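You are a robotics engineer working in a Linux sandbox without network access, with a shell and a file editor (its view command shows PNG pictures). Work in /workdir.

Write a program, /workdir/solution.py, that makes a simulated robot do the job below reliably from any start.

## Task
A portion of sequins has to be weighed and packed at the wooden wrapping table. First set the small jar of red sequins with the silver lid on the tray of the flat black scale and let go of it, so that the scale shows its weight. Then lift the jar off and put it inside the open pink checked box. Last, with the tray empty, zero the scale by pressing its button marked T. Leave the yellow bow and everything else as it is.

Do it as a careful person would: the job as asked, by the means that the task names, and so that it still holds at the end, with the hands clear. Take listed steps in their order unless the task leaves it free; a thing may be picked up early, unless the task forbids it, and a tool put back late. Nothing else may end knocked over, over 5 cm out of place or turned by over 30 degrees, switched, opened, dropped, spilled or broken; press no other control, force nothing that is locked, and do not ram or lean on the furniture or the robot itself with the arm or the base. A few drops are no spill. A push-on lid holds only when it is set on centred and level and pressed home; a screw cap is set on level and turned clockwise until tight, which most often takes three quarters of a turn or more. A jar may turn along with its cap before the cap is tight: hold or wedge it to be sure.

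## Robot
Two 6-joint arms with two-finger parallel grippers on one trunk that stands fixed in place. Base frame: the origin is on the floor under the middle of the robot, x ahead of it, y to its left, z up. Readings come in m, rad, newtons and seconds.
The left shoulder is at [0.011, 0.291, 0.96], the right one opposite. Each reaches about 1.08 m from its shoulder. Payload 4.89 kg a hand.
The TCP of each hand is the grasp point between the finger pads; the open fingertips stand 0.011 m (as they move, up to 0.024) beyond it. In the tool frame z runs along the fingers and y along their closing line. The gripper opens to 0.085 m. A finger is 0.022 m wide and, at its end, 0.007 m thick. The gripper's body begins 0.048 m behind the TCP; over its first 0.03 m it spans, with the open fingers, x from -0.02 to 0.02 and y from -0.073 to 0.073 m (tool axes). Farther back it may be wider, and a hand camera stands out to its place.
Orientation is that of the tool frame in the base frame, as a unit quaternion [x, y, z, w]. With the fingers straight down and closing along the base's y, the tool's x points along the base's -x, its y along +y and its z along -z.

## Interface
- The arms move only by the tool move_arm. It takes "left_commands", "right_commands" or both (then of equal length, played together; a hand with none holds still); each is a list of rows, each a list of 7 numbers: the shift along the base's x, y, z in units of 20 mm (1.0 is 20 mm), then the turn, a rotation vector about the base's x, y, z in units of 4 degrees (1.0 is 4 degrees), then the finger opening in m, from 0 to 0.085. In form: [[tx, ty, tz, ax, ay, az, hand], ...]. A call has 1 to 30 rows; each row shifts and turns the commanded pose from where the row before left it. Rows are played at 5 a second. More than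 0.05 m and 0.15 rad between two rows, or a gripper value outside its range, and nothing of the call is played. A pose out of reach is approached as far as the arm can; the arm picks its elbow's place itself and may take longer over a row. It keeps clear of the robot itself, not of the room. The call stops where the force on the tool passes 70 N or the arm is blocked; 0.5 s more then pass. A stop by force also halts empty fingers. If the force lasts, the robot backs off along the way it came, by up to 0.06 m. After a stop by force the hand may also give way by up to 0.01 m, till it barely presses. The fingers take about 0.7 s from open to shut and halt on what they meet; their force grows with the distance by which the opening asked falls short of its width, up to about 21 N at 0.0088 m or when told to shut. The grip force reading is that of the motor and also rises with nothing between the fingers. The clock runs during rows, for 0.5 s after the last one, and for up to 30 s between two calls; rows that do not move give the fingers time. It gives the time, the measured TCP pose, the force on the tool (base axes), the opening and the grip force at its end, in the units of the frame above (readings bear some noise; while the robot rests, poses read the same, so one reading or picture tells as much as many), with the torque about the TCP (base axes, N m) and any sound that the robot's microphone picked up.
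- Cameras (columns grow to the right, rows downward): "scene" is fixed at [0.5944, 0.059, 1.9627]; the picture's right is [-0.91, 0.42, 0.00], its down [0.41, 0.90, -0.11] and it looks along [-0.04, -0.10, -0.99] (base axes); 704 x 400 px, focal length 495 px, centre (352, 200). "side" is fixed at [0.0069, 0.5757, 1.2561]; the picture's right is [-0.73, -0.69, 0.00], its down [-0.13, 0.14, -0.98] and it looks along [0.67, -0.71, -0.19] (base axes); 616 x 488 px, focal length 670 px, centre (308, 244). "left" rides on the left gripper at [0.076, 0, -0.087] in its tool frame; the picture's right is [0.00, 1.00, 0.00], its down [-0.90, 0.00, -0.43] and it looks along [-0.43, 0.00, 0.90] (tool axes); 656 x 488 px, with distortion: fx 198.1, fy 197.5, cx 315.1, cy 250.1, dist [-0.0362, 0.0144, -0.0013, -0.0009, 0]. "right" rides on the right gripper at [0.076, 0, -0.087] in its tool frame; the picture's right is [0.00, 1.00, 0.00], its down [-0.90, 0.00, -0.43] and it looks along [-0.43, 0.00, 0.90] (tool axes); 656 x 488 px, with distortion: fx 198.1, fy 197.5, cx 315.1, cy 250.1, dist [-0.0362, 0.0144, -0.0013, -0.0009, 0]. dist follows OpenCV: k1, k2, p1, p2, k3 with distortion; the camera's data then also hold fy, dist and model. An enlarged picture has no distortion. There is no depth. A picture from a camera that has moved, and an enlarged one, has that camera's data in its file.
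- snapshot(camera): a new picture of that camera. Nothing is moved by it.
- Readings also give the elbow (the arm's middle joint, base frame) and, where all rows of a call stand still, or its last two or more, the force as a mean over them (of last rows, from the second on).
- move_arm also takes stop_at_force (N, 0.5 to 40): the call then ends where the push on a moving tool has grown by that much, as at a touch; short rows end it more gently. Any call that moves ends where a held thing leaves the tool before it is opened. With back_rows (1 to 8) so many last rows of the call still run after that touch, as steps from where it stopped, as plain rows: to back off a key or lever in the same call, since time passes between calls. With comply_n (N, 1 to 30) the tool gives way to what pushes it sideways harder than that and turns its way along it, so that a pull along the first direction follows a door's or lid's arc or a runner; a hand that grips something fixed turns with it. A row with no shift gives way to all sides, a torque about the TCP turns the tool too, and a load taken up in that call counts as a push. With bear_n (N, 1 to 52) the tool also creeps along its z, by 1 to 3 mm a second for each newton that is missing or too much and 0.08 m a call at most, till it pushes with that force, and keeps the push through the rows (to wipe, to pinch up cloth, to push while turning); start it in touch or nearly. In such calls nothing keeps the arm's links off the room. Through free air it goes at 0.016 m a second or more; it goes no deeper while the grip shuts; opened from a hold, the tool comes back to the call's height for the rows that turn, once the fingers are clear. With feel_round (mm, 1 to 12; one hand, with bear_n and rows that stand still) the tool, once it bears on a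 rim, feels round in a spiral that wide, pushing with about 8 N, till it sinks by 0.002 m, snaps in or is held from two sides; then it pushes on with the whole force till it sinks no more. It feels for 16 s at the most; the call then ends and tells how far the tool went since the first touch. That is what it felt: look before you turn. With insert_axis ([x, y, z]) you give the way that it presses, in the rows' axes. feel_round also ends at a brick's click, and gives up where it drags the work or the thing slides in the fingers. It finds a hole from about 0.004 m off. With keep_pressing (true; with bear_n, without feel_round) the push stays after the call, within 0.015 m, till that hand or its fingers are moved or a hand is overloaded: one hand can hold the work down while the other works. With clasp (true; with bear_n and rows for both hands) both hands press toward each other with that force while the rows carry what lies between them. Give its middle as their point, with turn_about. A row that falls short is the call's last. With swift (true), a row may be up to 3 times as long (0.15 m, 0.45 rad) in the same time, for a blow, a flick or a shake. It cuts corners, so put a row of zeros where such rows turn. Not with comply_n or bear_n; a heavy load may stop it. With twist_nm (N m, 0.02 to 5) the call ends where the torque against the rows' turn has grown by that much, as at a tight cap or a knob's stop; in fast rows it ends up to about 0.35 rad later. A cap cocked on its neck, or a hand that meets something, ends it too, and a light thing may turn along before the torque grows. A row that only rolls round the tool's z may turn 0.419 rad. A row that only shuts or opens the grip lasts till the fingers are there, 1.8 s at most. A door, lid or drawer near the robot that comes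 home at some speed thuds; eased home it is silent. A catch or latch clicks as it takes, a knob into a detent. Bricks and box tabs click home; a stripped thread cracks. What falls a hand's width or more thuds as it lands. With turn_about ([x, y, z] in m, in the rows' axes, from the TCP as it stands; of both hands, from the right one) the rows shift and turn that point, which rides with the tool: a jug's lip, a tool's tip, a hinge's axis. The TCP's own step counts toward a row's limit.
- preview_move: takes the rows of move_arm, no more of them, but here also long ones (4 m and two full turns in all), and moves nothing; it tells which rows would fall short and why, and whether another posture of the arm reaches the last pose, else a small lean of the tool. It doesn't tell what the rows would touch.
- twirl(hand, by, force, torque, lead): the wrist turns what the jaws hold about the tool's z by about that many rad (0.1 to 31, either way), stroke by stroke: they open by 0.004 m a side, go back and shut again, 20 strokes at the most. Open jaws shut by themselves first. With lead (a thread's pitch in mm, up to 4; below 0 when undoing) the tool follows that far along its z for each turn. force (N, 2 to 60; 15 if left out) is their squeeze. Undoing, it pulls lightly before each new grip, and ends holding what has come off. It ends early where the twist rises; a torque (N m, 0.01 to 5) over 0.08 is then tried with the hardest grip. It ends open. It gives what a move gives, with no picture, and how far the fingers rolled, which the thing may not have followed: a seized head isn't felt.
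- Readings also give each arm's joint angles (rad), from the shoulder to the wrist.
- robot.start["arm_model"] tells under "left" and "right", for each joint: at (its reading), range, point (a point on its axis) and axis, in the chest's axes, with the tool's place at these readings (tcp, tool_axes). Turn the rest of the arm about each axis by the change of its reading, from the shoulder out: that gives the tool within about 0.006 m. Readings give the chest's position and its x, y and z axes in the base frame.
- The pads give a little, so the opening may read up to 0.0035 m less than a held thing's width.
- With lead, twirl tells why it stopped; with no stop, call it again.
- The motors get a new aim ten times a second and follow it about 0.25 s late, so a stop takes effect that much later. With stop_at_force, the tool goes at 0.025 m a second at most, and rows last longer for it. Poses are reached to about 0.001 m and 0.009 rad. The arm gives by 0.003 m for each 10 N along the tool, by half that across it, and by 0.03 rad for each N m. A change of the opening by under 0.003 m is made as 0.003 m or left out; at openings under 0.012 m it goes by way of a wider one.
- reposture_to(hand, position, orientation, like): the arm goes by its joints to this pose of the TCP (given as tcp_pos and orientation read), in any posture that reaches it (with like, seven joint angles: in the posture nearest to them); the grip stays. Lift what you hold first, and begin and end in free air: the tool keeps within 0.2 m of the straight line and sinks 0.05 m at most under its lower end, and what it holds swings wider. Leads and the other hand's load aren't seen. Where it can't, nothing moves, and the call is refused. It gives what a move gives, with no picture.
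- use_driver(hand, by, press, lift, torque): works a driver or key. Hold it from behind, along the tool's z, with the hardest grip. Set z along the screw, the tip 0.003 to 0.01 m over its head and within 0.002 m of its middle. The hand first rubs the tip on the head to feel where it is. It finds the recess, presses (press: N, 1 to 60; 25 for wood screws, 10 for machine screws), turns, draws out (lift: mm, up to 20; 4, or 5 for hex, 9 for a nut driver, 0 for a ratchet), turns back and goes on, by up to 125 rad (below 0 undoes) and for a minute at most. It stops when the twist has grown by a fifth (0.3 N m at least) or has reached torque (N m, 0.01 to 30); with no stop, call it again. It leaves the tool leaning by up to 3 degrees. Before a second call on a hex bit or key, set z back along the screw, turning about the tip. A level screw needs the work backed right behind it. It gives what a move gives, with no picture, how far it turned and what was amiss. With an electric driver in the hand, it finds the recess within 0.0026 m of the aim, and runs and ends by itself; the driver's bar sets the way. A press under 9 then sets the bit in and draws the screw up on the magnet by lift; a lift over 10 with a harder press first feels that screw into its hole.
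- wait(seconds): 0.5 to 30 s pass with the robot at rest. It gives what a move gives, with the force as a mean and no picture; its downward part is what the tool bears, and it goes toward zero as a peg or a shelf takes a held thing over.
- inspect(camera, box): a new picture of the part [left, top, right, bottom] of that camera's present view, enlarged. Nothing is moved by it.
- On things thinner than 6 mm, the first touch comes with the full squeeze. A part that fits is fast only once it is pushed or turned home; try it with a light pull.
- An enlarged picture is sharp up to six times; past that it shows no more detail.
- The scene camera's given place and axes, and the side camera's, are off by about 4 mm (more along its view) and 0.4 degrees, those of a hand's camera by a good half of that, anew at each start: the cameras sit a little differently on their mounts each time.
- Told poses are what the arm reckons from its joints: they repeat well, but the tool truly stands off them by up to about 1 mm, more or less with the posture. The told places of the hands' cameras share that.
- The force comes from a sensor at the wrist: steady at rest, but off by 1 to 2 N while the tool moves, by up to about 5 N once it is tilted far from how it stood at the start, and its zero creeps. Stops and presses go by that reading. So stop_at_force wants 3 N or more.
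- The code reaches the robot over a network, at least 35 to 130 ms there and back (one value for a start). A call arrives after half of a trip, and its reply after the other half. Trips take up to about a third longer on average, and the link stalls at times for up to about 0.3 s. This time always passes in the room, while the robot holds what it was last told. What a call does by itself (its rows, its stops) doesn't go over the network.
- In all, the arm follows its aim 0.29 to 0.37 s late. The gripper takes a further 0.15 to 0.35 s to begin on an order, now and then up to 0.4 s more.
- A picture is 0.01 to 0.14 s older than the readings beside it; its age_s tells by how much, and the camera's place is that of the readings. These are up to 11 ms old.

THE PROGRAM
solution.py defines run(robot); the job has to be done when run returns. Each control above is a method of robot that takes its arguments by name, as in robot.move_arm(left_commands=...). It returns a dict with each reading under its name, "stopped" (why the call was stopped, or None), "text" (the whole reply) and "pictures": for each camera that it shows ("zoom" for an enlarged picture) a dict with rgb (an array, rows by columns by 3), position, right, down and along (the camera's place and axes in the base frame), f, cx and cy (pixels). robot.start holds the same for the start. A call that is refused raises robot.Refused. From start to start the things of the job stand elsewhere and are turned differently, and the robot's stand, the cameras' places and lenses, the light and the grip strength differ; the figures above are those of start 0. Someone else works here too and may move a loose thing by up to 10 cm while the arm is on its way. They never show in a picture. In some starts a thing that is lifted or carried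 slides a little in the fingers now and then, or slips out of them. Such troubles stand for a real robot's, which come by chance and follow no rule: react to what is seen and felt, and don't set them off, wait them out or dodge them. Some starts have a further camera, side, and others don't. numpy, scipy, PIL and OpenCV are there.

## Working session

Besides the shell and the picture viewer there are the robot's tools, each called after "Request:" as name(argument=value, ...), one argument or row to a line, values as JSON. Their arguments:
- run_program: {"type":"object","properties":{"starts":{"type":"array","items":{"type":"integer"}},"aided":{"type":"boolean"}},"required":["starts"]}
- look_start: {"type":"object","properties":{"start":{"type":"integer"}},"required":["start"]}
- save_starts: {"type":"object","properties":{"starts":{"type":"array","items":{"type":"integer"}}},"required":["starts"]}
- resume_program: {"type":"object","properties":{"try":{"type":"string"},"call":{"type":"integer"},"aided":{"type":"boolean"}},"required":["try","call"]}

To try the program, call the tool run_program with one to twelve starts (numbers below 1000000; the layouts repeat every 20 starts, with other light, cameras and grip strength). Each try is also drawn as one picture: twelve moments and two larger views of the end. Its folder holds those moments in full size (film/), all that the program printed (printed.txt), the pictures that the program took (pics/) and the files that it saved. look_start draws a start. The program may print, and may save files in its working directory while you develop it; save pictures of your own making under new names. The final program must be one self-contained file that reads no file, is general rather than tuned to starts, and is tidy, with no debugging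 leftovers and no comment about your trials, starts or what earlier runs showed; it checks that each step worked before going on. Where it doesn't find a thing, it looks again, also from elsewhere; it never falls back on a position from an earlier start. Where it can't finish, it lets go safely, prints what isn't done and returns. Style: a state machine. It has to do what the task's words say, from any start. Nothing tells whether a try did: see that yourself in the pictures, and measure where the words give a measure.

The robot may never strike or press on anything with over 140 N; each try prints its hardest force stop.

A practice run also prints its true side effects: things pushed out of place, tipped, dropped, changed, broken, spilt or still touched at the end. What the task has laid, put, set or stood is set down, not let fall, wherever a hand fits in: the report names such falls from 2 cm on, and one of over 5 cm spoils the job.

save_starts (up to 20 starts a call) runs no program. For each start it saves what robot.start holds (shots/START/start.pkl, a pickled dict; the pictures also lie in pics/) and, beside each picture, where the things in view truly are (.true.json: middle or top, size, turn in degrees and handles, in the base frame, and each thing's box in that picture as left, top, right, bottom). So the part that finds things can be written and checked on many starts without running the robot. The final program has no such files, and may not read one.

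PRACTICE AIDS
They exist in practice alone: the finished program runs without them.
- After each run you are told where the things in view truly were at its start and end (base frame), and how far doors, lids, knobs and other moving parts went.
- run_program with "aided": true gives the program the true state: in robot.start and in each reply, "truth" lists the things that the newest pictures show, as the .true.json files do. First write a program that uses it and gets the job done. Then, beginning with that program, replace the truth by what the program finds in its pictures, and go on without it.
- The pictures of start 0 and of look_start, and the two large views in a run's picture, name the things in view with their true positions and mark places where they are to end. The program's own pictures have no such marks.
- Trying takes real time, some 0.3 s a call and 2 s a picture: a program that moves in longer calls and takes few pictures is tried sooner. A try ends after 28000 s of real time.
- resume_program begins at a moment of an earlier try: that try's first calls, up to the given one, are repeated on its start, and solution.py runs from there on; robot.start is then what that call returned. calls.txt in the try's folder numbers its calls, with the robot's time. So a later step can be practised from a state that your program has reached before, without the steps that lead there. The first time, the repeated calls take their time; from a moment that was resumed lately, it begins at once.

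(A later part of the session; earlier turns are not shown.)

```bash
cd /workdir; ls runs/003_start0 runs/003_start0/pics; cat runs/003_start0/calls.txt | cut -c1-150 | head -50; grep -v '^\(left_\|right_\|chest\)' runs/003_start0/printed.txt | cut -c1-330 | head -70
```

```text
runs/003_start0:
calls.txt
film
film.png
log.pkl
pics
printed.txt
solution.py

runs/003_start0/pics:
000_left.json
000_left.png
000_right.json
000_right.png
000_scene.json
000_scene.png
000_side.json
000_side.png
001_scene.json
001_scene.png
002_zoom.json
002_zoom.png
003_scene.json
003_scene.png
004_zoom.json
004_zoom.png
008_left.json
008_left.png
009_scene.json
009_scene.png
011_left.json
011_left.png
012_zoom.json
012_zoom.png
014_left.json
014_left.png
015_side.json
015_side.png
018_left.json
018_left.png
020_left.json
020_left.png
023_left.json
023_left.png
025_left.json
025_left.png
029_left.json
029_left.png
030_zoom.json
030_zoom.png
031_scene.json
031_scene.png
032_zoom.json
032_zoom.png
034_left.json
034_left.png
035_zoom.json
035_zoom.png
036_side.json
036_side.png
039_left.json
039_left.png
041_left.json
041_left.png
045_left.json
045_left.png
046_zoom.json
046_zoom.png
1 0.1 s snapshot
2 0.2 s inspect
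3 0.3 s snapshot
4 0.4 s inspect
5 2.8 s move_arm
6 6.1 s move_arm
7 6.2 s snapshot
8 6.3 s snapshot
9 7.7 s move_arm
10 7.8 s snapshot
11 7.9 s inspect
12 9.7 s move_arm
13 9.8 s snapshot
14 9.9 s snapshot
15 12.3 s move_arm
16 12.4 s snapshot
17 14.3 s move_arm
18 14.4 s snapshot
19 18.2 s move_arm
20 18.3 s snapshot
21 20.8 s move_arm
22 20.9 s snapshot
23 22.7 s move_arm
24 24.4 s move_arm
25 24.5 s snapshot
26 24.6 s inspect
27 24.7 s snapshot
28 24.9 s inspect
29 28.2 s move_arm
30 28.3 s snapshot
31 28.4 s inspect
32 28.5 s snapshot
33 29.9 s move_arm
34 30.0 s snapshot
35 32.3 s move_arm
36 32.4 s snapshot
37 33.5 s wait
38 35.0 s move_arm
39 35.1 s snapshot
40 35.2 s inspect
<class 'list'>
start | t 0.0 stop None pics ['scene', 'right', 'left', 'side'] p [0.3503, 0.1662, 1.2994] F [0.0, 0.0, 0.0] op 0.085 0.0 q [0.363, -0.222, 0.0, 1.353, 1.131, 1.571, 0.363] jar [0.556, -0.107, 0.912]
snap | t None stop None pics ['scene'] p [0.3503, 0.1662, 1.2994] F [0.0, 0.0, 0.0] op 0.085 0.0 q [0.363, -0.222, 0.0, 1.353, 1.131, 1.571, 0.363] jar [0.556, -0.107, 0.912]
zoom | t None stop None pics ['zoom'] p [0.3503, 0.1662, 1.2994] F [0.0, 0.0, 0.0] op 0.085 0.0 q [0.363, -0.222, 0.0, 1.353, 1.131, 1.571, 0.363] jar [0.556, -0.107, 0.912]
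{'position': array([0.5944, 0.059 , 1.9627]), 'right': array([-0.909 ,  0.4168,  0.    ]), 'down': array([ 0.4144,  0.9038, -0.1069]), 'along': array([-0.0446, -0.0972, -0.9943]), 'f': 1414.4, 'cx': 506.3, 'cy': -171.4, 'age_s': 0.019, 'rgb': (400, 704, 3)}
snap | t None stop None pics ['scene'] p [0.3503, 0.1662, 1.2994] F [0.0, 0.0, 0.0] op 0.085 0.0 q [0.363, -0.222, 0.0, 1.353, 1.131, 1.571, 0.363] jar [0.556, -0.107, 0.912]
zoom | t None stop None pics ['zoom'] p [0.3503, 0.1662, 1.2994] F [0.0, 0.0, 0.0] op 0.085 0.0 q [0.363, -0.222, 0.0, 1.353, 1.131, 1.571, 0.363] jar [0.556, -0.107, 0.912]
{'position': array([0.5944, 0.059 , 1.9627]), 'right': array([-0.909 ,  0.4168,  0.    ]), 'down': array([ 0.4144,  0.9038, -0.1069]), 'along': array([-0.0446, -0.0972, -0.9943]), 'f': 3960.2, 'cx': 480.0, 'cy': 400.0, 'age_s': 0.025, 'rgb': (400, 704, 3)}
8.00 times; it has an f, cx and cy of its own
taken
go right [ 0.4  -0.45  1.2 ] | t 2.8 stop None pics [] p [0.3503, 0.1661, 1.2994] F [-0.2, 0.0, -0.1] op 0.085 0.1 q [0.363, -0.222, 0.0, 1.353, 1.131, 1.571, 0.363] jar [0.556, -0.107, 0.912]
time: 2.8
right joints allow a turn about the tool's z of: [3.491, -2.443]
go left [ 0.556 -0.107  1.112] | t 6.1 stop None pics [] p [0.5554, -0.1073, 1.1115] F [-0.4, 0.9, 0.3] op 0.085 0.1 q [0.529, 0.394, 0.0, 1.255, 1.829, 1.271, 2.124] jar [0.556, -0.107, 0.912]
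snap | t None stop None pics ['left'] p [0.5554, -0.1073, 1.1115] F [-0.4, 0.9, 0.3] op 0.085 0.1 q [0.529, 0.394, 0.0, 1.255, 1.829, 1.271, 2.124] jar [0.556, -0.107, 0.912]
snap | t None stop None pics ['scene'] p [0.5554, -0.1073, 1.1115] F [-0.4, 0.9, 0.3] op 0.085 0.1 q [0.529, 0.394, 0.0, 1.255, 1.829, 1.271, 2.124] jar [0.556, -0.107, 0.912]
go left [ 0.556 -0.107  1.022] | t 7.7 stop None pics [] p [0.5561, -0.1061, 1.0229] F [-1.0, 0.6, 1.0] op 0.085 0.0 q [0.527, 0.433, 0.0, 1.433, 2.046, 1.271, 2.122] jar [0.556, -0.107, 0.912]
snap | t None stop None pics ['left'] p [0.5561, -0.1061, 1.0229] F [-1.0, 0.6, 1.0] op 0.085 0.0 q [0.527, 0.433, 0.0, 1.433, 2.046, 1.271, 2.122] jar [0.556, -0.107, 0.912]
zoom | t None stop None pics ['zoom'] p [0.5561, -0.1061, 1.0229] F [-1.0, 0.6, 1.0] op 0.085 0.0 q [0.527, 0.433, 0.0, 1.433, 2.046, 1.271, 2.122] jar [0.556, -0.107, 0.912]
{'position': array([ 0.5556, -0.1478,  1.1303]), 'right': array([-1.    ,  0.0028, -0.0016]), 'down': array([0.0026, 0.9955, 0.0945]), 'along': array([ 0.0019,  0.0945, -0.9956]), 'f': 796.9, 'cx': 327.9, 'cy': 146.2, 'age_s': 0.046, 'rgb': (489, 656, 3)}
go left [ 0.556 -0.107  0.924] | t 9.7 stop None pics [] p [0.5562, -0.1072, 0.9233] F [-0.5, -0.2, 0.5] op 0.085 0.1 q [0.529, 0.525, 0.0, 1.566, 2.278, 1.272, 2.133] jar [0.556, -0.107, 0.912]
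snap | t None stop None pics ['left'] p [0.5562, -0.1072, 0.9233] F [-0.5, -0.2, 0.5] op 0.085 0.1 q [0.529, 0.525, 0.0, 1.566, 2.278, 1.272, 2.133] jar [0.556, -0.107, 0.912]
snap | t None stop None pics ['side'] p [0.5562, -0.1072, 0.9233] F [-0.5, -0.2, 0.5] op 0.085 0.1 q [0.529, 0.525, 0.0, 1.566, 2.278, 1.272, 2.133] jar [0.556, -0.107, 0.912]
go left [ 0.556 -0.107  0.924] | t 12.3 stop None pics [] p [0.556, -0.107, 0.9247] F [-1.0, 0.2, 0.5] op 0.0468 19.9 q [0.527, 0.525, 0.0, 1.564, 2.271, 1.271, 2.126] jar [0.557, -0.107, 0.912]
time: 12.3
left joints allow a turn about the tool's z of: [5.061, -0.873]
snap | t None stop None pics ['left'] p [0.556, -0.107, 0.9247] F [-1.0, 0.2, 0.5] op 0.0468 19.9 q [0.527, 0.525, 0.0, 1.564, 2.271, 1.271, 2.126] jar [0.557, -0.107, 0.912]
go left [ 0.556 -0.107  0.982] | t 14.3 stop None pics [] p [0.5562, -0.1072, 0.9817] F [-0.7, 0.3, -1.0] op 0.0468 19.9 q [0.525, 0.468, 0.0, 1.492, 2.136, 1.262, 2.124] jar [0.556, -0.107, 0.969]
snap | t None stop None pics ['left'] p [0.5562, -0.1072, 0.9817] F [-0.7, 0.3, -1.0] op 0.0468 19.9 q [0.525, 0.468, 0.0, 1.492, 2.136, 1.262, 2.124] jar [0.556, -0.107, 0.969]
go left [0.768 0.17  0.972] | t 18.2 stop None pics [] p [0.7673, 0.1699, 0.9719] F [-0.5, 0.2, -1.1] op 0.0468 20.5 q [0.047, 0.595, 0.0, 1.272, 1.89, 1.223, 1.62] jar [0.767, 0.17, 0.959]
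snap | t None stop None pics ['left'] p [0.7673, 0.1699, 0.9719] F [-0.5, 0.2, -1.1] op 0.0468 20.5 q [0.047, 0.595, 0.0, 1.272, 1.89, 1.223, 1.62] jar [0.767, 0.17, 0.959]
go left [0.768 0.17  0.932] | t 20.8 stop stopped in row 10 (left hand): the force on the tool changed by as much as was asked; the commanded pose now lies on the row's line, as far along as the tool got pics [] p [0.7678, 0.1696, 0.9426] F [0.6, 0.1, 0.9] op 0.0468 20.2 q [0.047, 0.62, 0.0, 1.309, 1.953, 1.223, 1.62] jar [0.768
time: 20.8
left joints allow a turn about the tool's z of: [4.538, -1.396]
stopped in row 10 (left hand): the force on the tool changed by as much as was asked; the commanded pose now lies on the row's line, as far along as the tool got
snap | t None stop None pics ['left'] p [0.7678, 0.1696, 0.9426] F [0.6, 0.1, 0.9] op 0.0468 20.2 q [0.047, 0.62, 0.0, 1.309, 1.953, 1.223, 1.62] jar [0.768, 0.17, 0.93]
go left [0.768 0.17  0.943] | t 22.7 stop None pics [] p [0.7683, 0.1696, 0.9427] F [-0.2, 1.0, -0.1] op 0.085 0.0 q [0.045, 0.625, 0.0, 1.299, 1.936, 1.218, 1.618] jar [0.768, 0.17, 0.93]
go left [0.768 0.17  1.043] | t 24.4 stop None pics [] p [0.7675, 0.17, 1.0431] F [-0.4, 0.4, -0.7] op 0.085 0.0 q [0.049, 0.56, 0.0, 1.143, 1.723, 1.227, 1.621] jar [0.768, 0.17, 0.93]
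snap | t None stop None pics ['left'] p [0.7675, 0.17, 1.0431] F [-0.4, 0.4, -0.7] op 0.085 0.0 q [0.049, 0.56, 0.0, 1.143, 1.723, 1.227, 1.621] jar [0.768, 0.17, 0.93]
zoom | t None stop None pics ['zoom'] p [0.7675, 0.17, 1.0431] F [-0.4, 0.4, -0.7] op 0.085 0.0 q [0.049, 0.56, 0.0, 1.143, 1.723, 1.227, 1.621] jar [0.768, 0.17, 0.93]
{'position': array([0.7669, 0.1277, 1.15  ]), 'right': array([-1.0e+00,  5.0e-04, -1.6e-03]), 'down': array([4.000e-04, 9.951e-01, 9.880e-02]), 'along': array([ 0.0016,  0.0988, -0.9951]), 'f': 470.9, 'cx': 132.2, 'cy': 211.7, 'age_s': 0.039, 'rgb': (489, 656, 3)}
snap | t None stop None pics ['scene'] p [0.7675, 0.17, 1.0431] F [-0.4, 0.4, -0.7] op 0.085 0.0 q [0.049, 0.56, 0.0, 1.143, 1.723, 1.227, 1.621] jar [0.768, 0.17, 0.93]
zoom | t None stop None pics ['zoom'] p [0.7675, 0.17, 1.0431] F [-0.4, 0.4, -0.7] op 0.085 0.0 q [0.049, 0.56, 0.0, 1.143, 1.723, 1.227, 1.621] jar [0.768, 0.17, 0.93]
{'position': array([0.5944, 0.059 , 1.9627]), 'right': array([-0.909 ,  0.4168,  0.    ]), 'down': array([ 0.4144,  0.9038, -0.1069]), 'along': array([-0.0446, -0.0972, -0.9943]), 'f': 1414.4, 'cx': 506.3, 'cy': -171.4, 'age_s': 0.043, 'rgb': (400, 704, 3)}
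go left [0.664 0.115 0.999] | t 28.2 stop None pics [] p [0.6632, 0.1155, 0.9989] F [-0.2, 0.1, 0.1] op 0.0 17.3 q [0.269, 0.452, 0.0, 1.379, 1.824, 1.574, 0.269] jar [0.768, 0.17, 0.93]
snap | t None stop None pics ['left'] p [0.6632, 0.1155, 0.9989] F [-0.2, 0.1, 0.1] op 0.0 17.3 q [0.269, 0.452, 0.0, 1.379, 1.824, 1.574, 0.269] jar [0.768, 0.17, 0.93]
zoom | t None stop None pics ['zoom'] p [0.6632, 0.1155, 0.9989] F [-0.2, 0.1, 0.1] op 0.0 17.3 q [0.269, 0.452, 0.0, 1.379, 1.824, 1.574, 0.269] jar [0.768, 0.17, 0.93]
{'position': array([0.5873, 0.1151, 1.0855]), 'right': array([-8.0e-04,  1.0e+00,  4.4e-03]), 'down': array([ 0.9053, -0.0011,  0.4249]), 'along': array([ 0.4249,  0.0044, -0.9053]), 'f': 799.1, 'cx': 332.2, 'cy': 285.2, 'age_s': 0.035, 'rgb': (489, 656, 3)}
snap | t None stop None pics ['side'] p [0.6632, 0.1155, 0.9989] F [-0.2, 0.1, 0.1] op 0.0 17.3 q [0.269, 0.452, 0.0, 1.379, 1.824, 1.574, 0.269] jar [0.768, 0.17, 0.93]
go left [0.664 0.115 0.939] | t 29.9 stop None pics [] p [0.6649, 0.1148, 0.9381] F [-0.2, -0.3, -0.7] op 0.0 17.4 q [0.269, 0.499, 0.0, 1.475, 1.974, 1.573, 0.271] jar [0.768, 0.17, 0.93]
snap | t None stop None pics ['left'] p [0.6649, 0.1148, 0.9381] F [-0.2, -0.3, -0.7] op 0.0 17.4 q [0.269, 0.499, 0.0, 1.475, 1.974, 1.573, 0.271] jar [0.768, 0.17, 0.93]
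go left [0.664 0.115 0.909] | t 32.3 stop stopped in row 8 (left hand): the force on the tool changed by as much as was asked; the commanded pose now lies on the row's line, as far along as the tool got pics [] p [0.6637, 0.1148, 0.9226] F [0.0, -0.4, 2.3] op 0.0 10.6 q [0.267, 0.51, 0.0, 1.499, 2.009, 1.564, 0.269] jar [0.768, 
time: 32.3
left joints allow a turn about the tool's z of: [3.316, -2.793]
heard: click
stopped in row 8 (left hand): the force on the tool changed by as much as was asked; the commanded pose now lies on the row's line, as far along as the tool got
snap | t None stop None pics ['left'] p [0.6637, 0.1148, 0.9226] F [0.0, -0.4, 2.3] op 0.0 10.6 q [0.267, 0.51, 0.0, 1.499, 2.009, 1.564, 0.269] jar [0.768, 0.17, 0.93]
wait | t 33.5 stop None pics [] p [0.6637, 0.1148, 0.9227] F [0.1, -0.5, 2.5] op 0.0 10.5 q [0.267, 0.51, 0.0, 1.499, 2.009, 1.564, 0.269] jar [0.768, 0.17, 0.93]
go left [0.664 0.115 0.999] | t 35.0 stop None pics [] p [0.6647, 0.1153, 0.9981] F [-0.8, 0.6, -0.2] op 0.085 0.1 q [0.267, 0.447, 0.0, 1.391, 1.845, 1.569, 0.269] jar [0.768, 0.17, 0.93]
snap | t None stop None pics ['left'] p [0.6647, 0.1153, 0.9981] F [-0.8, 0.6, -0.2] op 0.085 0.1 q [0.267, 0.447, 0.0, 1.391, 1.845, 1.569, 0.269] jar [0.768, 0.17, 0.93]
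zoom | t None stop None pics ['zoom'] p [0.6647, 0.1153, 0.9981] F [-0.8, 0.6, -0.2] op 0.085 0.1 q [0.267, 0.447, 0.0, 1.391, 1.845, 1.569, 0.269] jar [0.768, 0.17, 0.93]
{'position': array([0.5872, 0.1155, 1.0839]), 'right': array([-0.0015,  1.    , -0.0035]), 'down': array([0.9003, 0.0029, 0.4353]), 'along': array([ 0.4353, -0.0024, -0.9003]), 'f': 472.2, 'cx': 195.5, 'cy': 273.2, 'age_s': 0.024, 'rgb': (489, 656, 3)}
```

View /workdir/runs/003_start0/film.png

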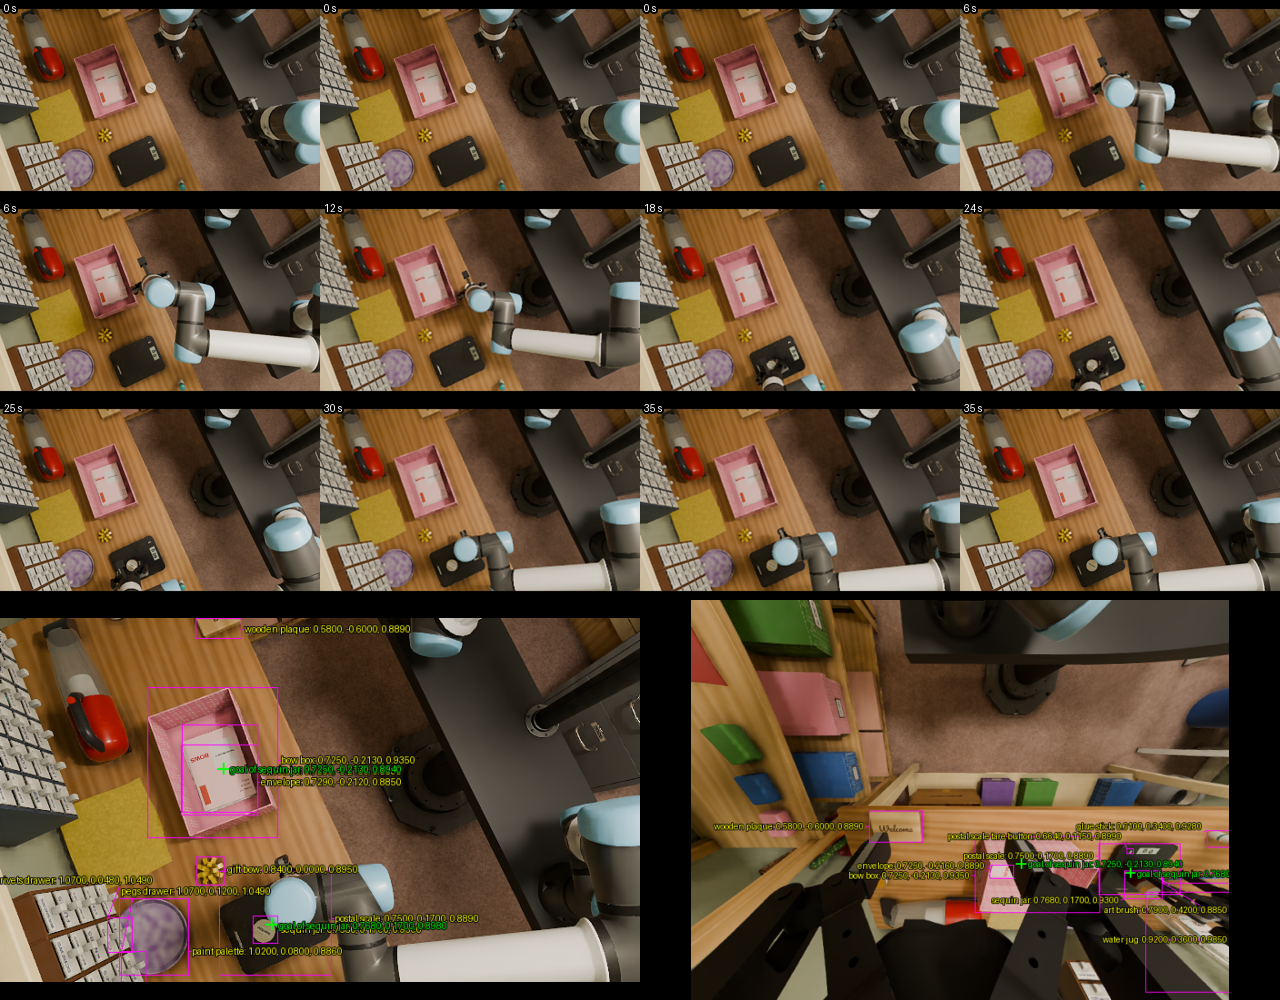

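```bash
cd /workdir; cat > dev/tile.py <<'E'
import sys, cv2, numpy as np, os
out=sys.argv[1]; cols=int(sys.argv[2]); sc=float(sys.argv[3])
ims=[]
for f in sys.argv[4:]:
    im=cv2.imread(f); im=cv2.resize(im,None,fx=sc,fy=sc,interpolation=cv2.INTER_AREA)
    cv2.putText(im,'/'.join(f.split('/')[-3::2])[:-4],(5,18),0,0.5,(0,255,0),1); ims.append(im)
H=max(i.shape[0] for i in ims); W=max(i.shape[1] for i in ims)
rows=(len(ims)+cols-1)//cols
o=np.zeros((rows*H,cols*W,3),np.uint8)
for i,im in enumerate(ims): o[(i//cols)*H:(i//cols)*H+im.shape[0],(i%cols)*W:(i%cols)*W+im.shape[1]]=im
cv2.imwrite(out,o)
E
cd runs/003_start0/pics; python3 ../../../dev/tile.py ../../../dev/m1.png 3 1 002_zoom.png 004_zoom.png 008_left.png 011_left.png 012_zoom.png 014_left.png 015_side.png 018_left.png 023_left.png;  python3 ../../../dev/tile.py ../../../dev/m2.png 3 1 029_left.png 030_zoom.png 032_zoom.png 034_left.png 035_zoom.png 036_side.png 039_left.png 041_left.png 046_zoom.png
```

```text
(no output)
```

View /workdir/dev/m1.png

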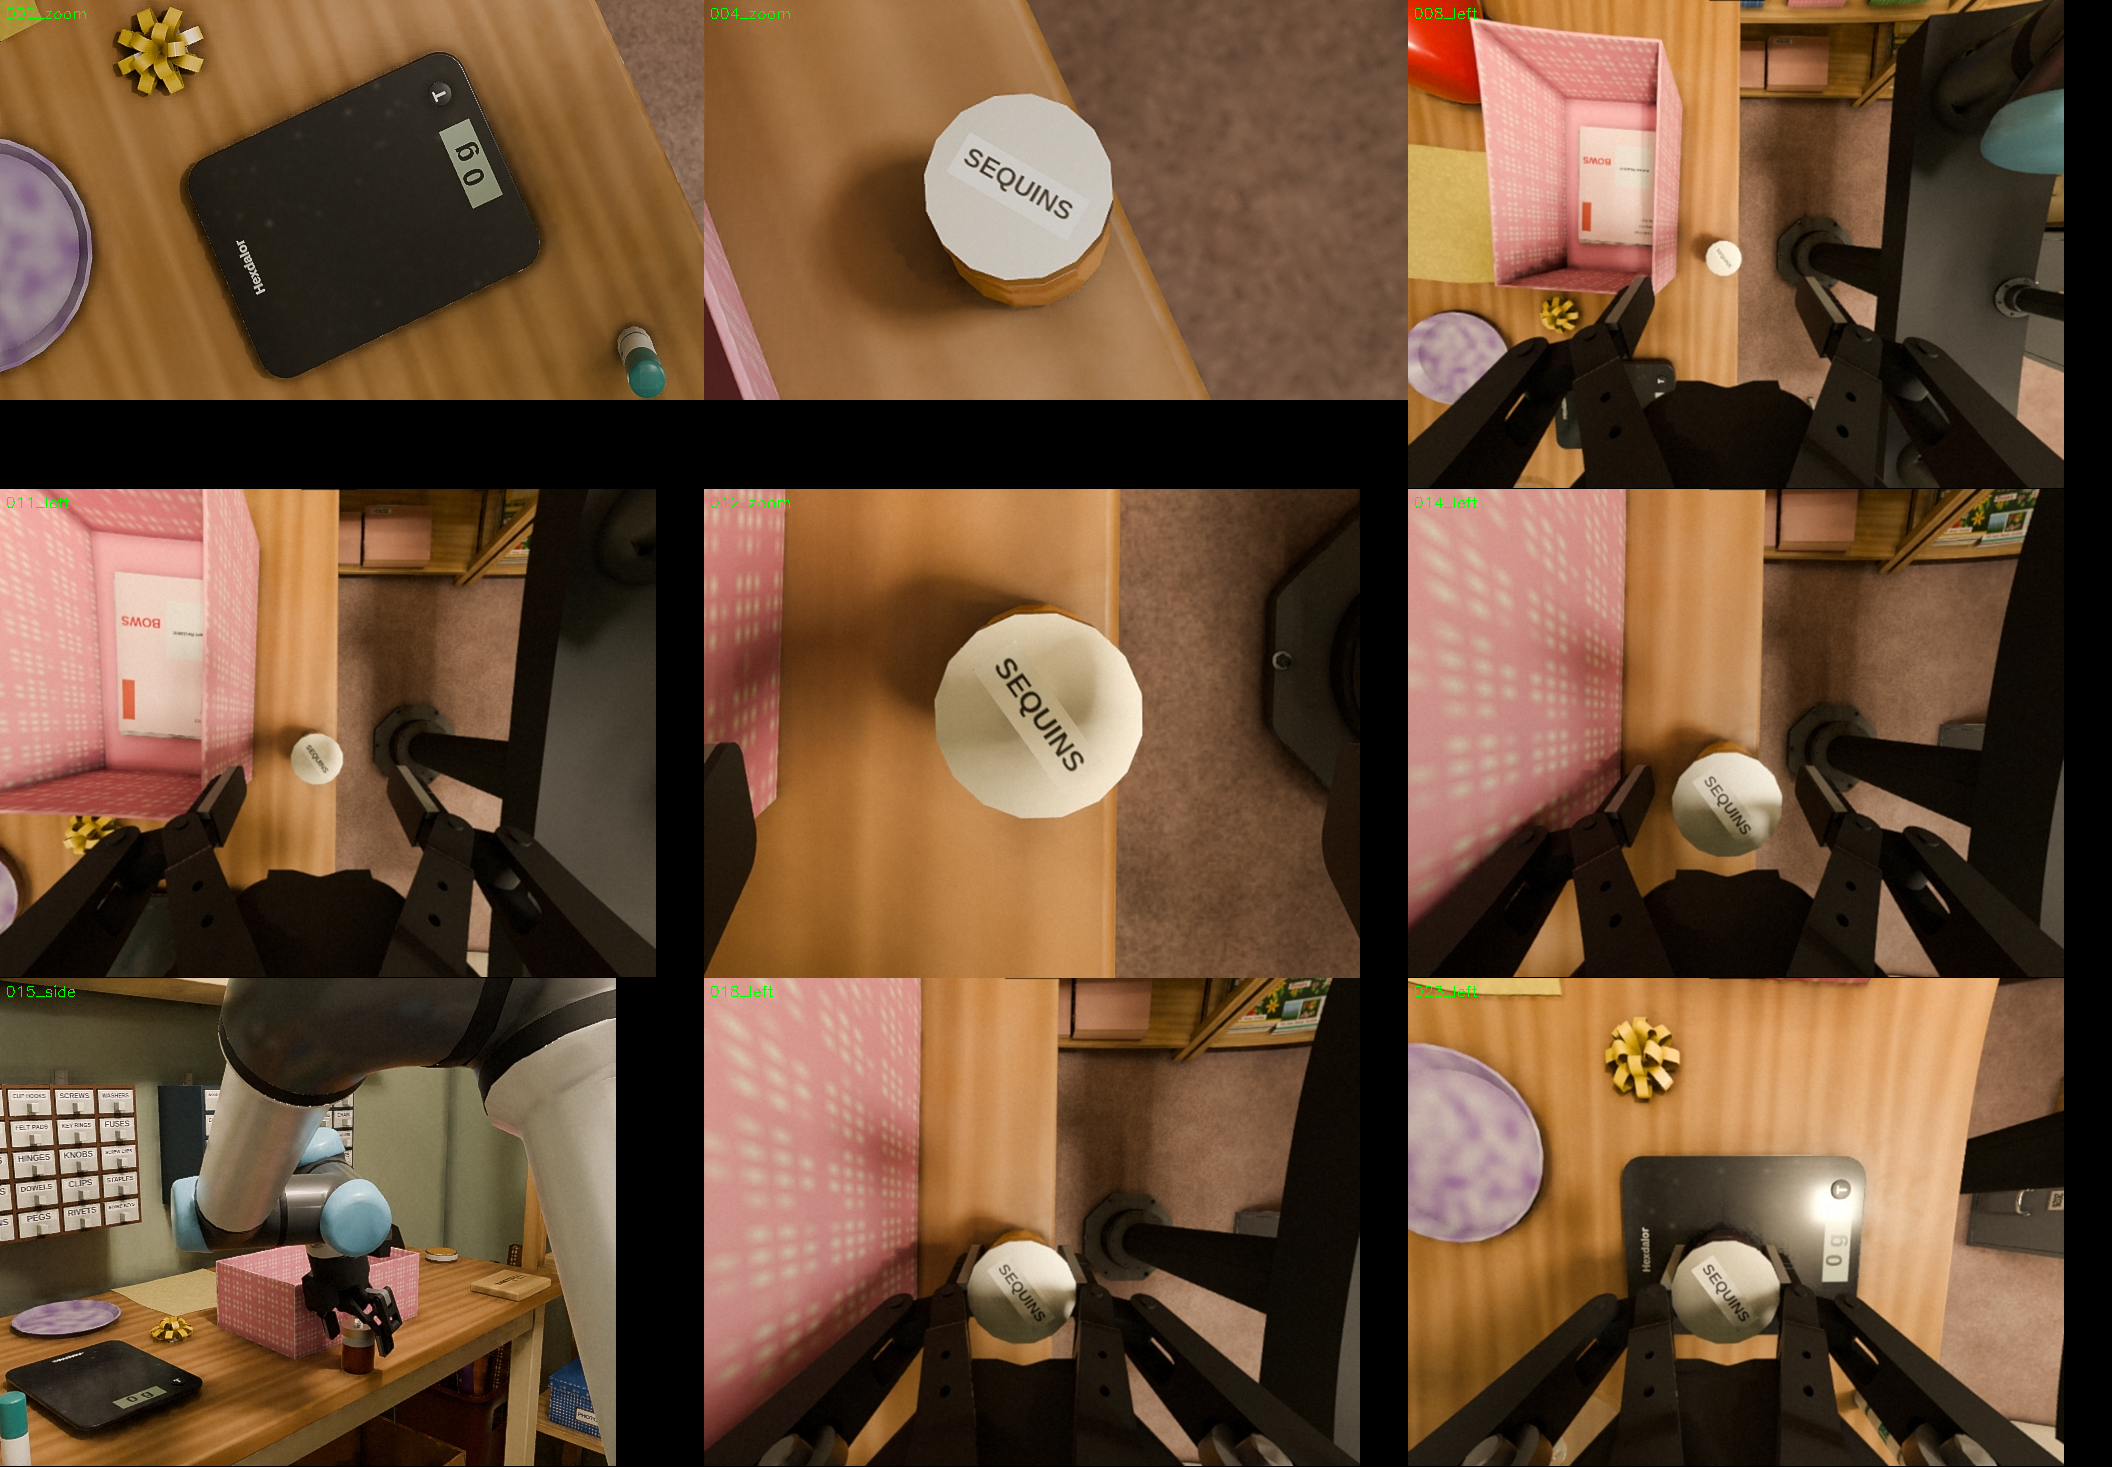

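View /workdir/dev/m2.png

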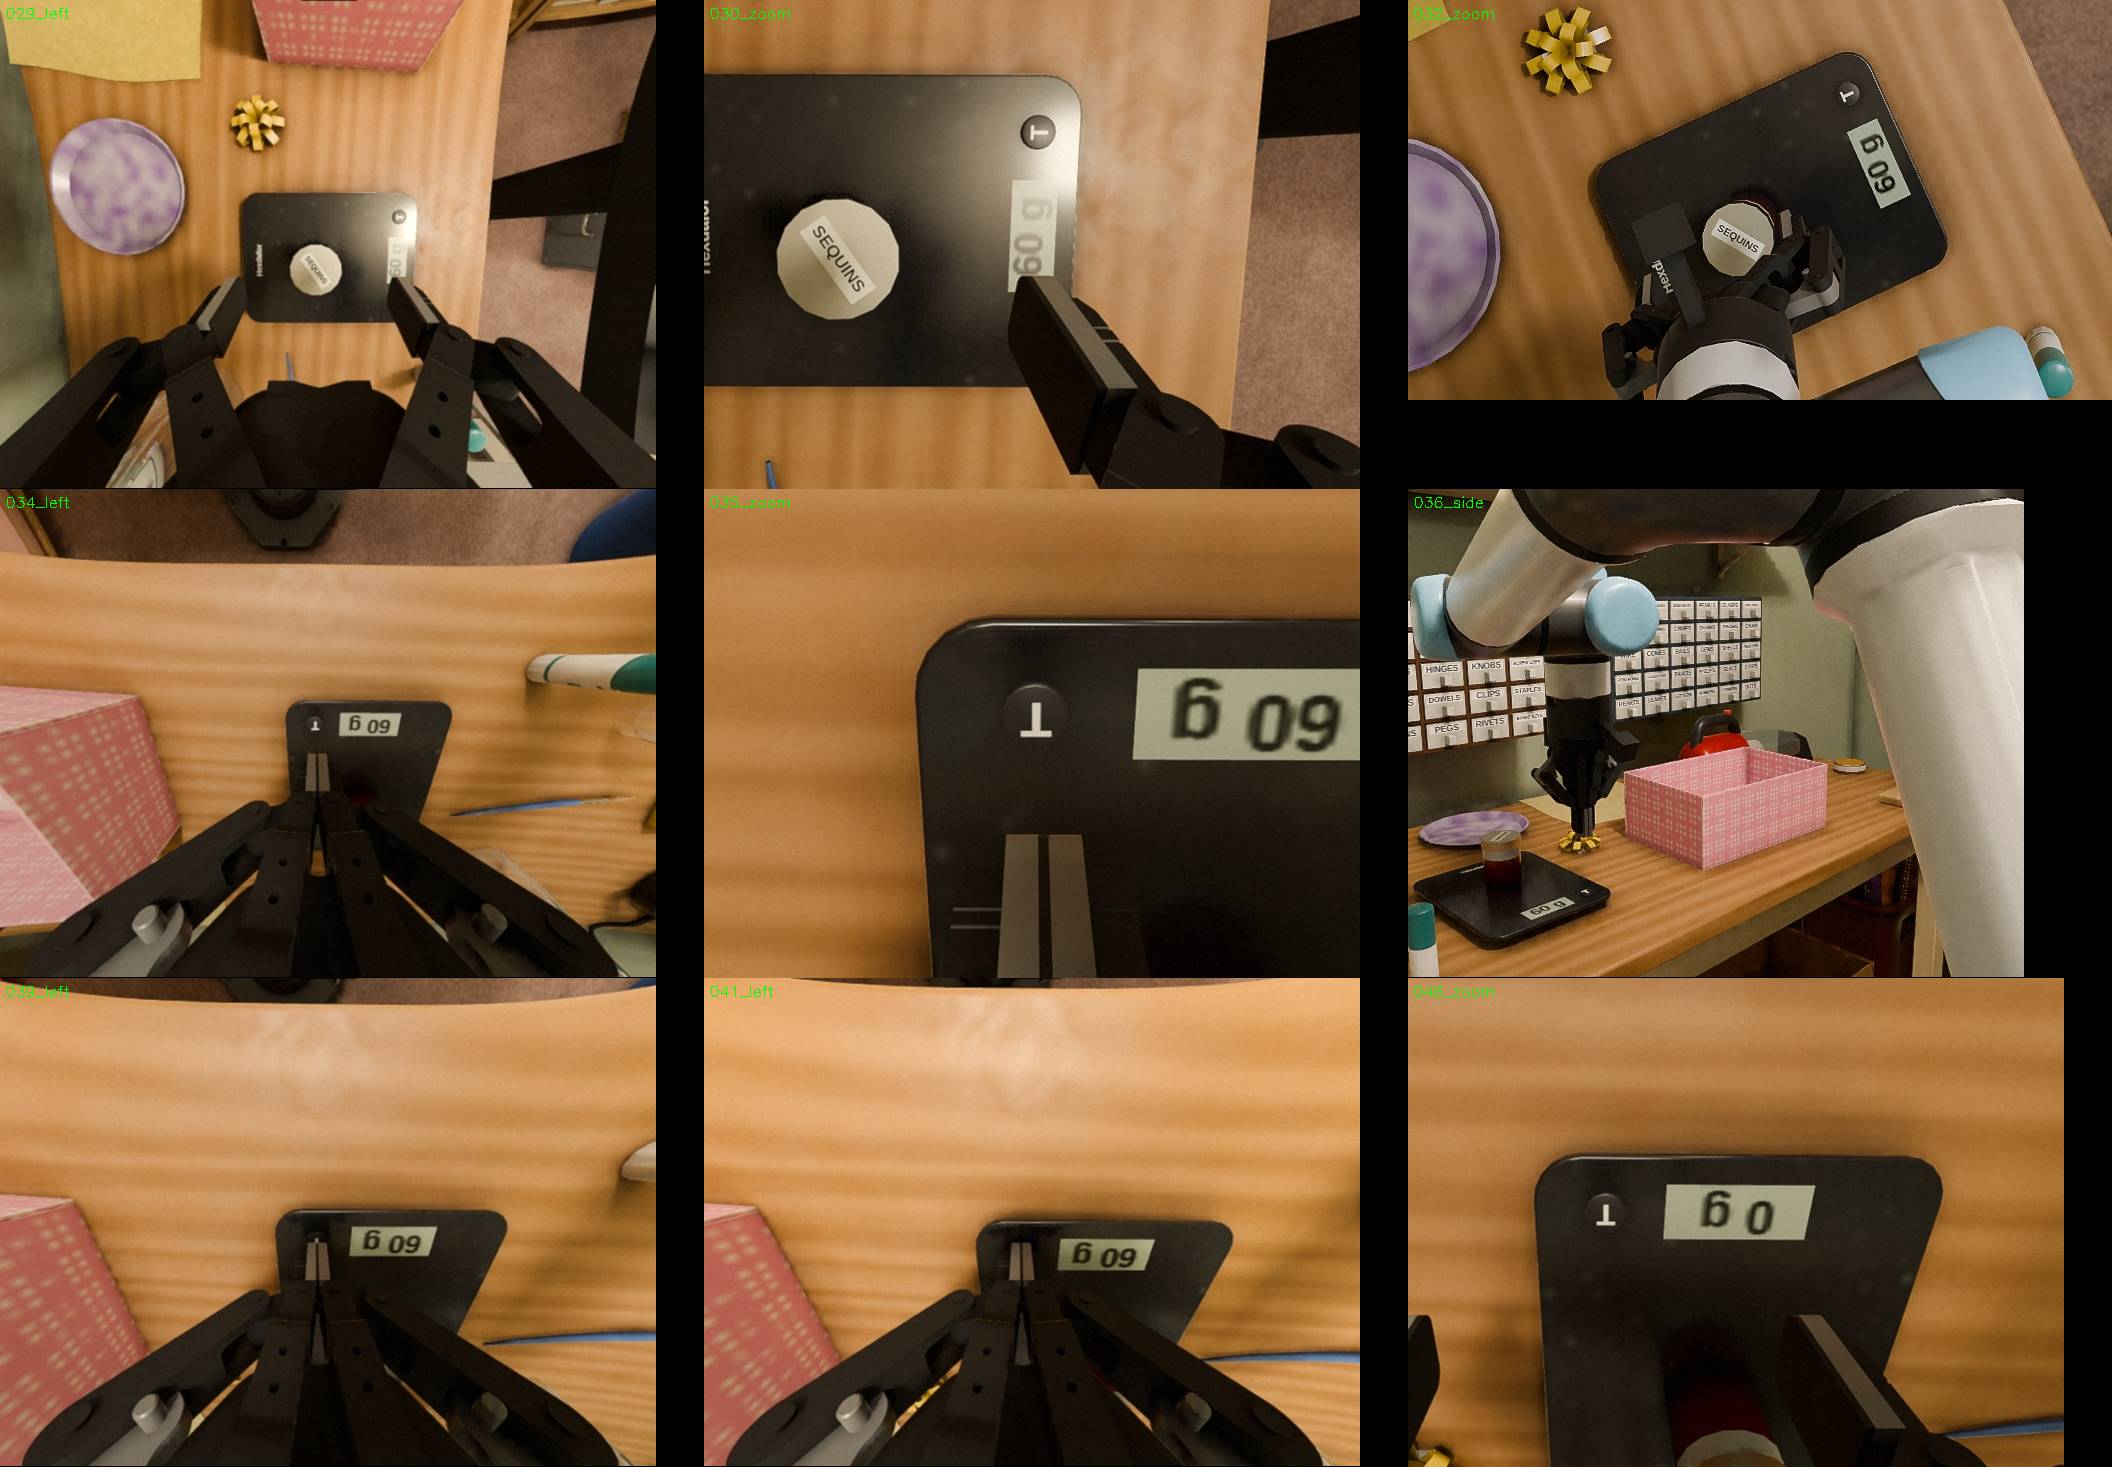

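Request:
save_starts(
  starts=[20,21,22,23,24,25,26,27,28,29,30,31,32,33,34,35,36,37,38,39],
)

```text
shots/20: start.pkl, pics/000_scene.true.json, pics/000_right.true.json, pics/000_left.true.json, pics/000_side.true.json
shots/21: start.pkl, pics/000_scene.true.json, pics/000_right.true.json, pics/000_left.true.json, pics/000_side.true.json
shots/22: start.pkl, pics/000_scene.true.json, pics/000_right.true.json, pics/000_left.true.json, pics/000_side.true.json
shots/23: start.pkl, pics/000_scene.true.json, pics/000_right.true.json, pics/000_left.true.json, pics/000_side.true.json
shots/24: start.pkl, pics/000_scene.true.json, pics/000_right.true.json, pics/000_left.true.json, pics/000_side.true.json
shots/25: start.pkl, pics/000_scene.true.json, pics/000_right.true.json, pics/000_left.true.json, pics/000_side.true.json
shots/26: start.pkl, pics/000_scene.true.json, pics/000_right.true.json, pics/000_left.true.json, pics/000_side.true.json
shots/27: start.pkl, pics/000_scene.true.json, pics/000_right.true.json, pics/000_left.true.json, pics/000_side.true.json
shots/28: start.pkl, pics/000_scene.true.json, pics/000_right.true.json, pics/000_left.true.json, pics/000_side.true.json
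shots/29: start.pkl, pics/000_scene.true.json, pics/000_right.true.json, pics/000_left.true.json, pics/000_side.true.json
shots/30: start.pkl, pics/000_scene.true.json, pics/000_right.true.json, pics/000_left.true.json, pics/000_side.true.json
shots/31: start.pkl, pics/000_scene.true.json, pics/000_right.true.json, pics/000_left.true.json, pics/000_side.true.json
shots/32: start.pkl, pics/000_scene.true.json, pics/000_right.true.json, pics/000_left.true.json, pics/000_side.true.json
shots/33: start.pkl, pics/000_scene.true.json, pics/000_right.true.json, pics/000_left.true.json, pics/000_side.true.json
shots/34: start.pkl, pics/000_scene.true.json, pics/000_right.true.json, pics/000_left.true.json, pics/000_side.true.json
shots/35: start.pkl, pics/000_scene.true.json, pics/000_right.true.json, pics/000_left.true.json, pics/000_side.true.json
shots/36: start.pkl, pics/000_scene.true.json, pics/000_right.true.json, pics/000_left.true.json, pics/000_side.true.json
shots/37: start.pkl, pics/000_scene.true.json, pics/000_right.true.json, pics/000_left.true.json, pics/000_side.true.json
shots/38: start.pkl, pics/000_scene.true.json, pics/000_right.true.json, pics/000_left.true.json, pics/000_side.true.json
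shots/39: start.pkl, pics/000_scene.true.json, pics/000_right.true.json, pics/000_left.true.json, pics/000_side.true.json
```

Request:
save_starts(
  starts=[1040,1041,1042,1043,1044,1045,1046,1047,1048,1049,1050,1051,1052,1053,1054,1055,1056,1057,1058,1059],
)

```text
shots/1040: start.pkl, pics/000_scene.true.json, pics/000_right.true.json, pics/000_left.true.json, pics/000_side.true.json
shots/1041: start.pkl, pics/000_scene.true.json, pics/000_right.true.json, pics/000_left.true.json, pics/000_side.true.json
shots/1042: start.pkl, pics/000_scene.true.json, pics/000_right.true.json, pics/000_left.true.json, pics/000_side.true.json
shots/1043: start.pkl, pics/000_scene.true.json, pics/000_right.true.json, pics/000_left.true.json, pics/000_side.true.json
shots/1044: start.pkl, pics/000_scene.true.json, pics/000_right.true.json, pics/000_left.true.json, pics/000_side.true.json
shots/1045: start.pkl, pics/000_scene.true.json, pics/000_right.true.json, pics/000_left.true.json, pics/000_side.true.json
shots/1046: start.pkl, pics/000_scene.true.json, pics/000_right.true.json, pics/000_left.true.json, pics/000_side.true.json
shots/1047: start.pkl, pics/000_scene.true.json, pics/000_right.true.json, pics/000_left.true.json, pics/000_side.true.json
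shots/1048: start.pkl, pics/000_scene.true.json, pics/000_right.true.json, pics/000_left.true.json, pics/000_side.true.json
shots/1049: start.pkl, pics/000_scene.true.json, pics/000_right.true.json, pics/000_left.true.json, pics/000_side.true.json
shots/1050: start.pkl, pics/000_scene.true.json, pics/000_right.true.json, pics/000_left.true.json, pics/000_side.true.json
shots/1051: start.pkl, pics/000_scene.true.json, pics/000_right.true.json, pics/000_left.true.json, pics/000_side.true.json
shots/1052: start.pkl, pics/000_scene.true.json, pics/000_right.true.json, pics/000_left.true.json, pics/000_side.true.json
shots/1053: start.pkl, pics/000_scene.true.json, pics/000_right.true.json, pics/000_left.true.json, pics/000_side.true.json
shots/1054: start.pkl, pics/000_scene.true.json, pics/000_right.true.json, pics/000_left.true.json, pics/000_side.true.json
shots/1055: start.pkl, pics/000_scene.true.json, pics/000_right.true.json, pics/000_left.true.json, pics/000_side.true.json
shots/1056: start.pkl, pics/000_scene.true.json, pics/000_right.true.json, pics/000_left.true.json, pics/000_side.true.json
shots/1057: start.pkl, pics/000_scene.true.json, pics/000_right.true.json, pics/000_left.true.json, pics/000_side.true.json
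shots/1058: start.pkl, pics/000_scene.true.json, pics/000_right.true.json, pics/000_left.true.json, pics/000_side.true.json
shots/1059: start.pkl, pics/000_scene.true.json, pics/000_right.true.json, pics/000_left.true.json, pics/000_side.true.json
```

```bash
cd /workdir; python3 - <<'E'
import pickle
log=pickle.load(open('runs/003_start0/log.pkl','rb'))
for tag,r in log:
    if 'click' in r['text']:
        print({k:v for k,v in r.items() if k not in('text','truth')})
print([ (k) for k in log[1][1]])
E
```

```text
{'stopped': "stopped in row 8 (left hand): the force on the tool changed by as much as was asked; the commanded pose now lies on the row's line, as far along as the tool got", 'time': 32.3, 'left_tcp_pos': [0.6637, 0.1148, 0.9226], 'left_orientation': [-0.001, 1.0, -0.003, -0.001], 'left_ft_force': [0.0, -0.4, 2.3], 'left_moment': [0.05, -0.03, 0.01], 'left_opening': 0.0, 'left_finger_force': 10.6, 'left_joint angles': [0.267, 0.51, 0.0, 1.499, 2.009, 1.564, 0.269], 'left_elbow': [0.2581, 0.3589, 1.331], 'right_tcp_pos': [0.4001, -0.4497, 1.1996], 'right_orientation': [0.0, 1.0, 0.0, 0.0], 'right_ft_force': [-0.5, -0.4, -0.8], 'right_moment': [0.06, -0.08, 0.01], 'right_opening': 0.085, 'right_finger_force': 0.1, 'right_joint angles': [-0.49, -0.405, 0.0, 1.742, 1.337, 1.571, -0.49], 'right_elbow': [-0.0841, -0.3351, 1.3511], "left joints allow a turn about the tool's z of": [3.316, -2.793], 'chest position': [0.0001, -0.0002, 0.9601], 'chest axes': [[1.0, 0.0, 0.0], [0.0, 1.0, 0.0], [0.0, 0.0, 1.0]], 'heard': 'click', 'stopped in row 8 (left hand)': "the force on the tool changed by as much as was asked; the commanded pose now lies on the row's line, as far along as the tool got", 'pictures': {}}
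['stopped', 'text', 'taken', 'truth', 'pictures']
```

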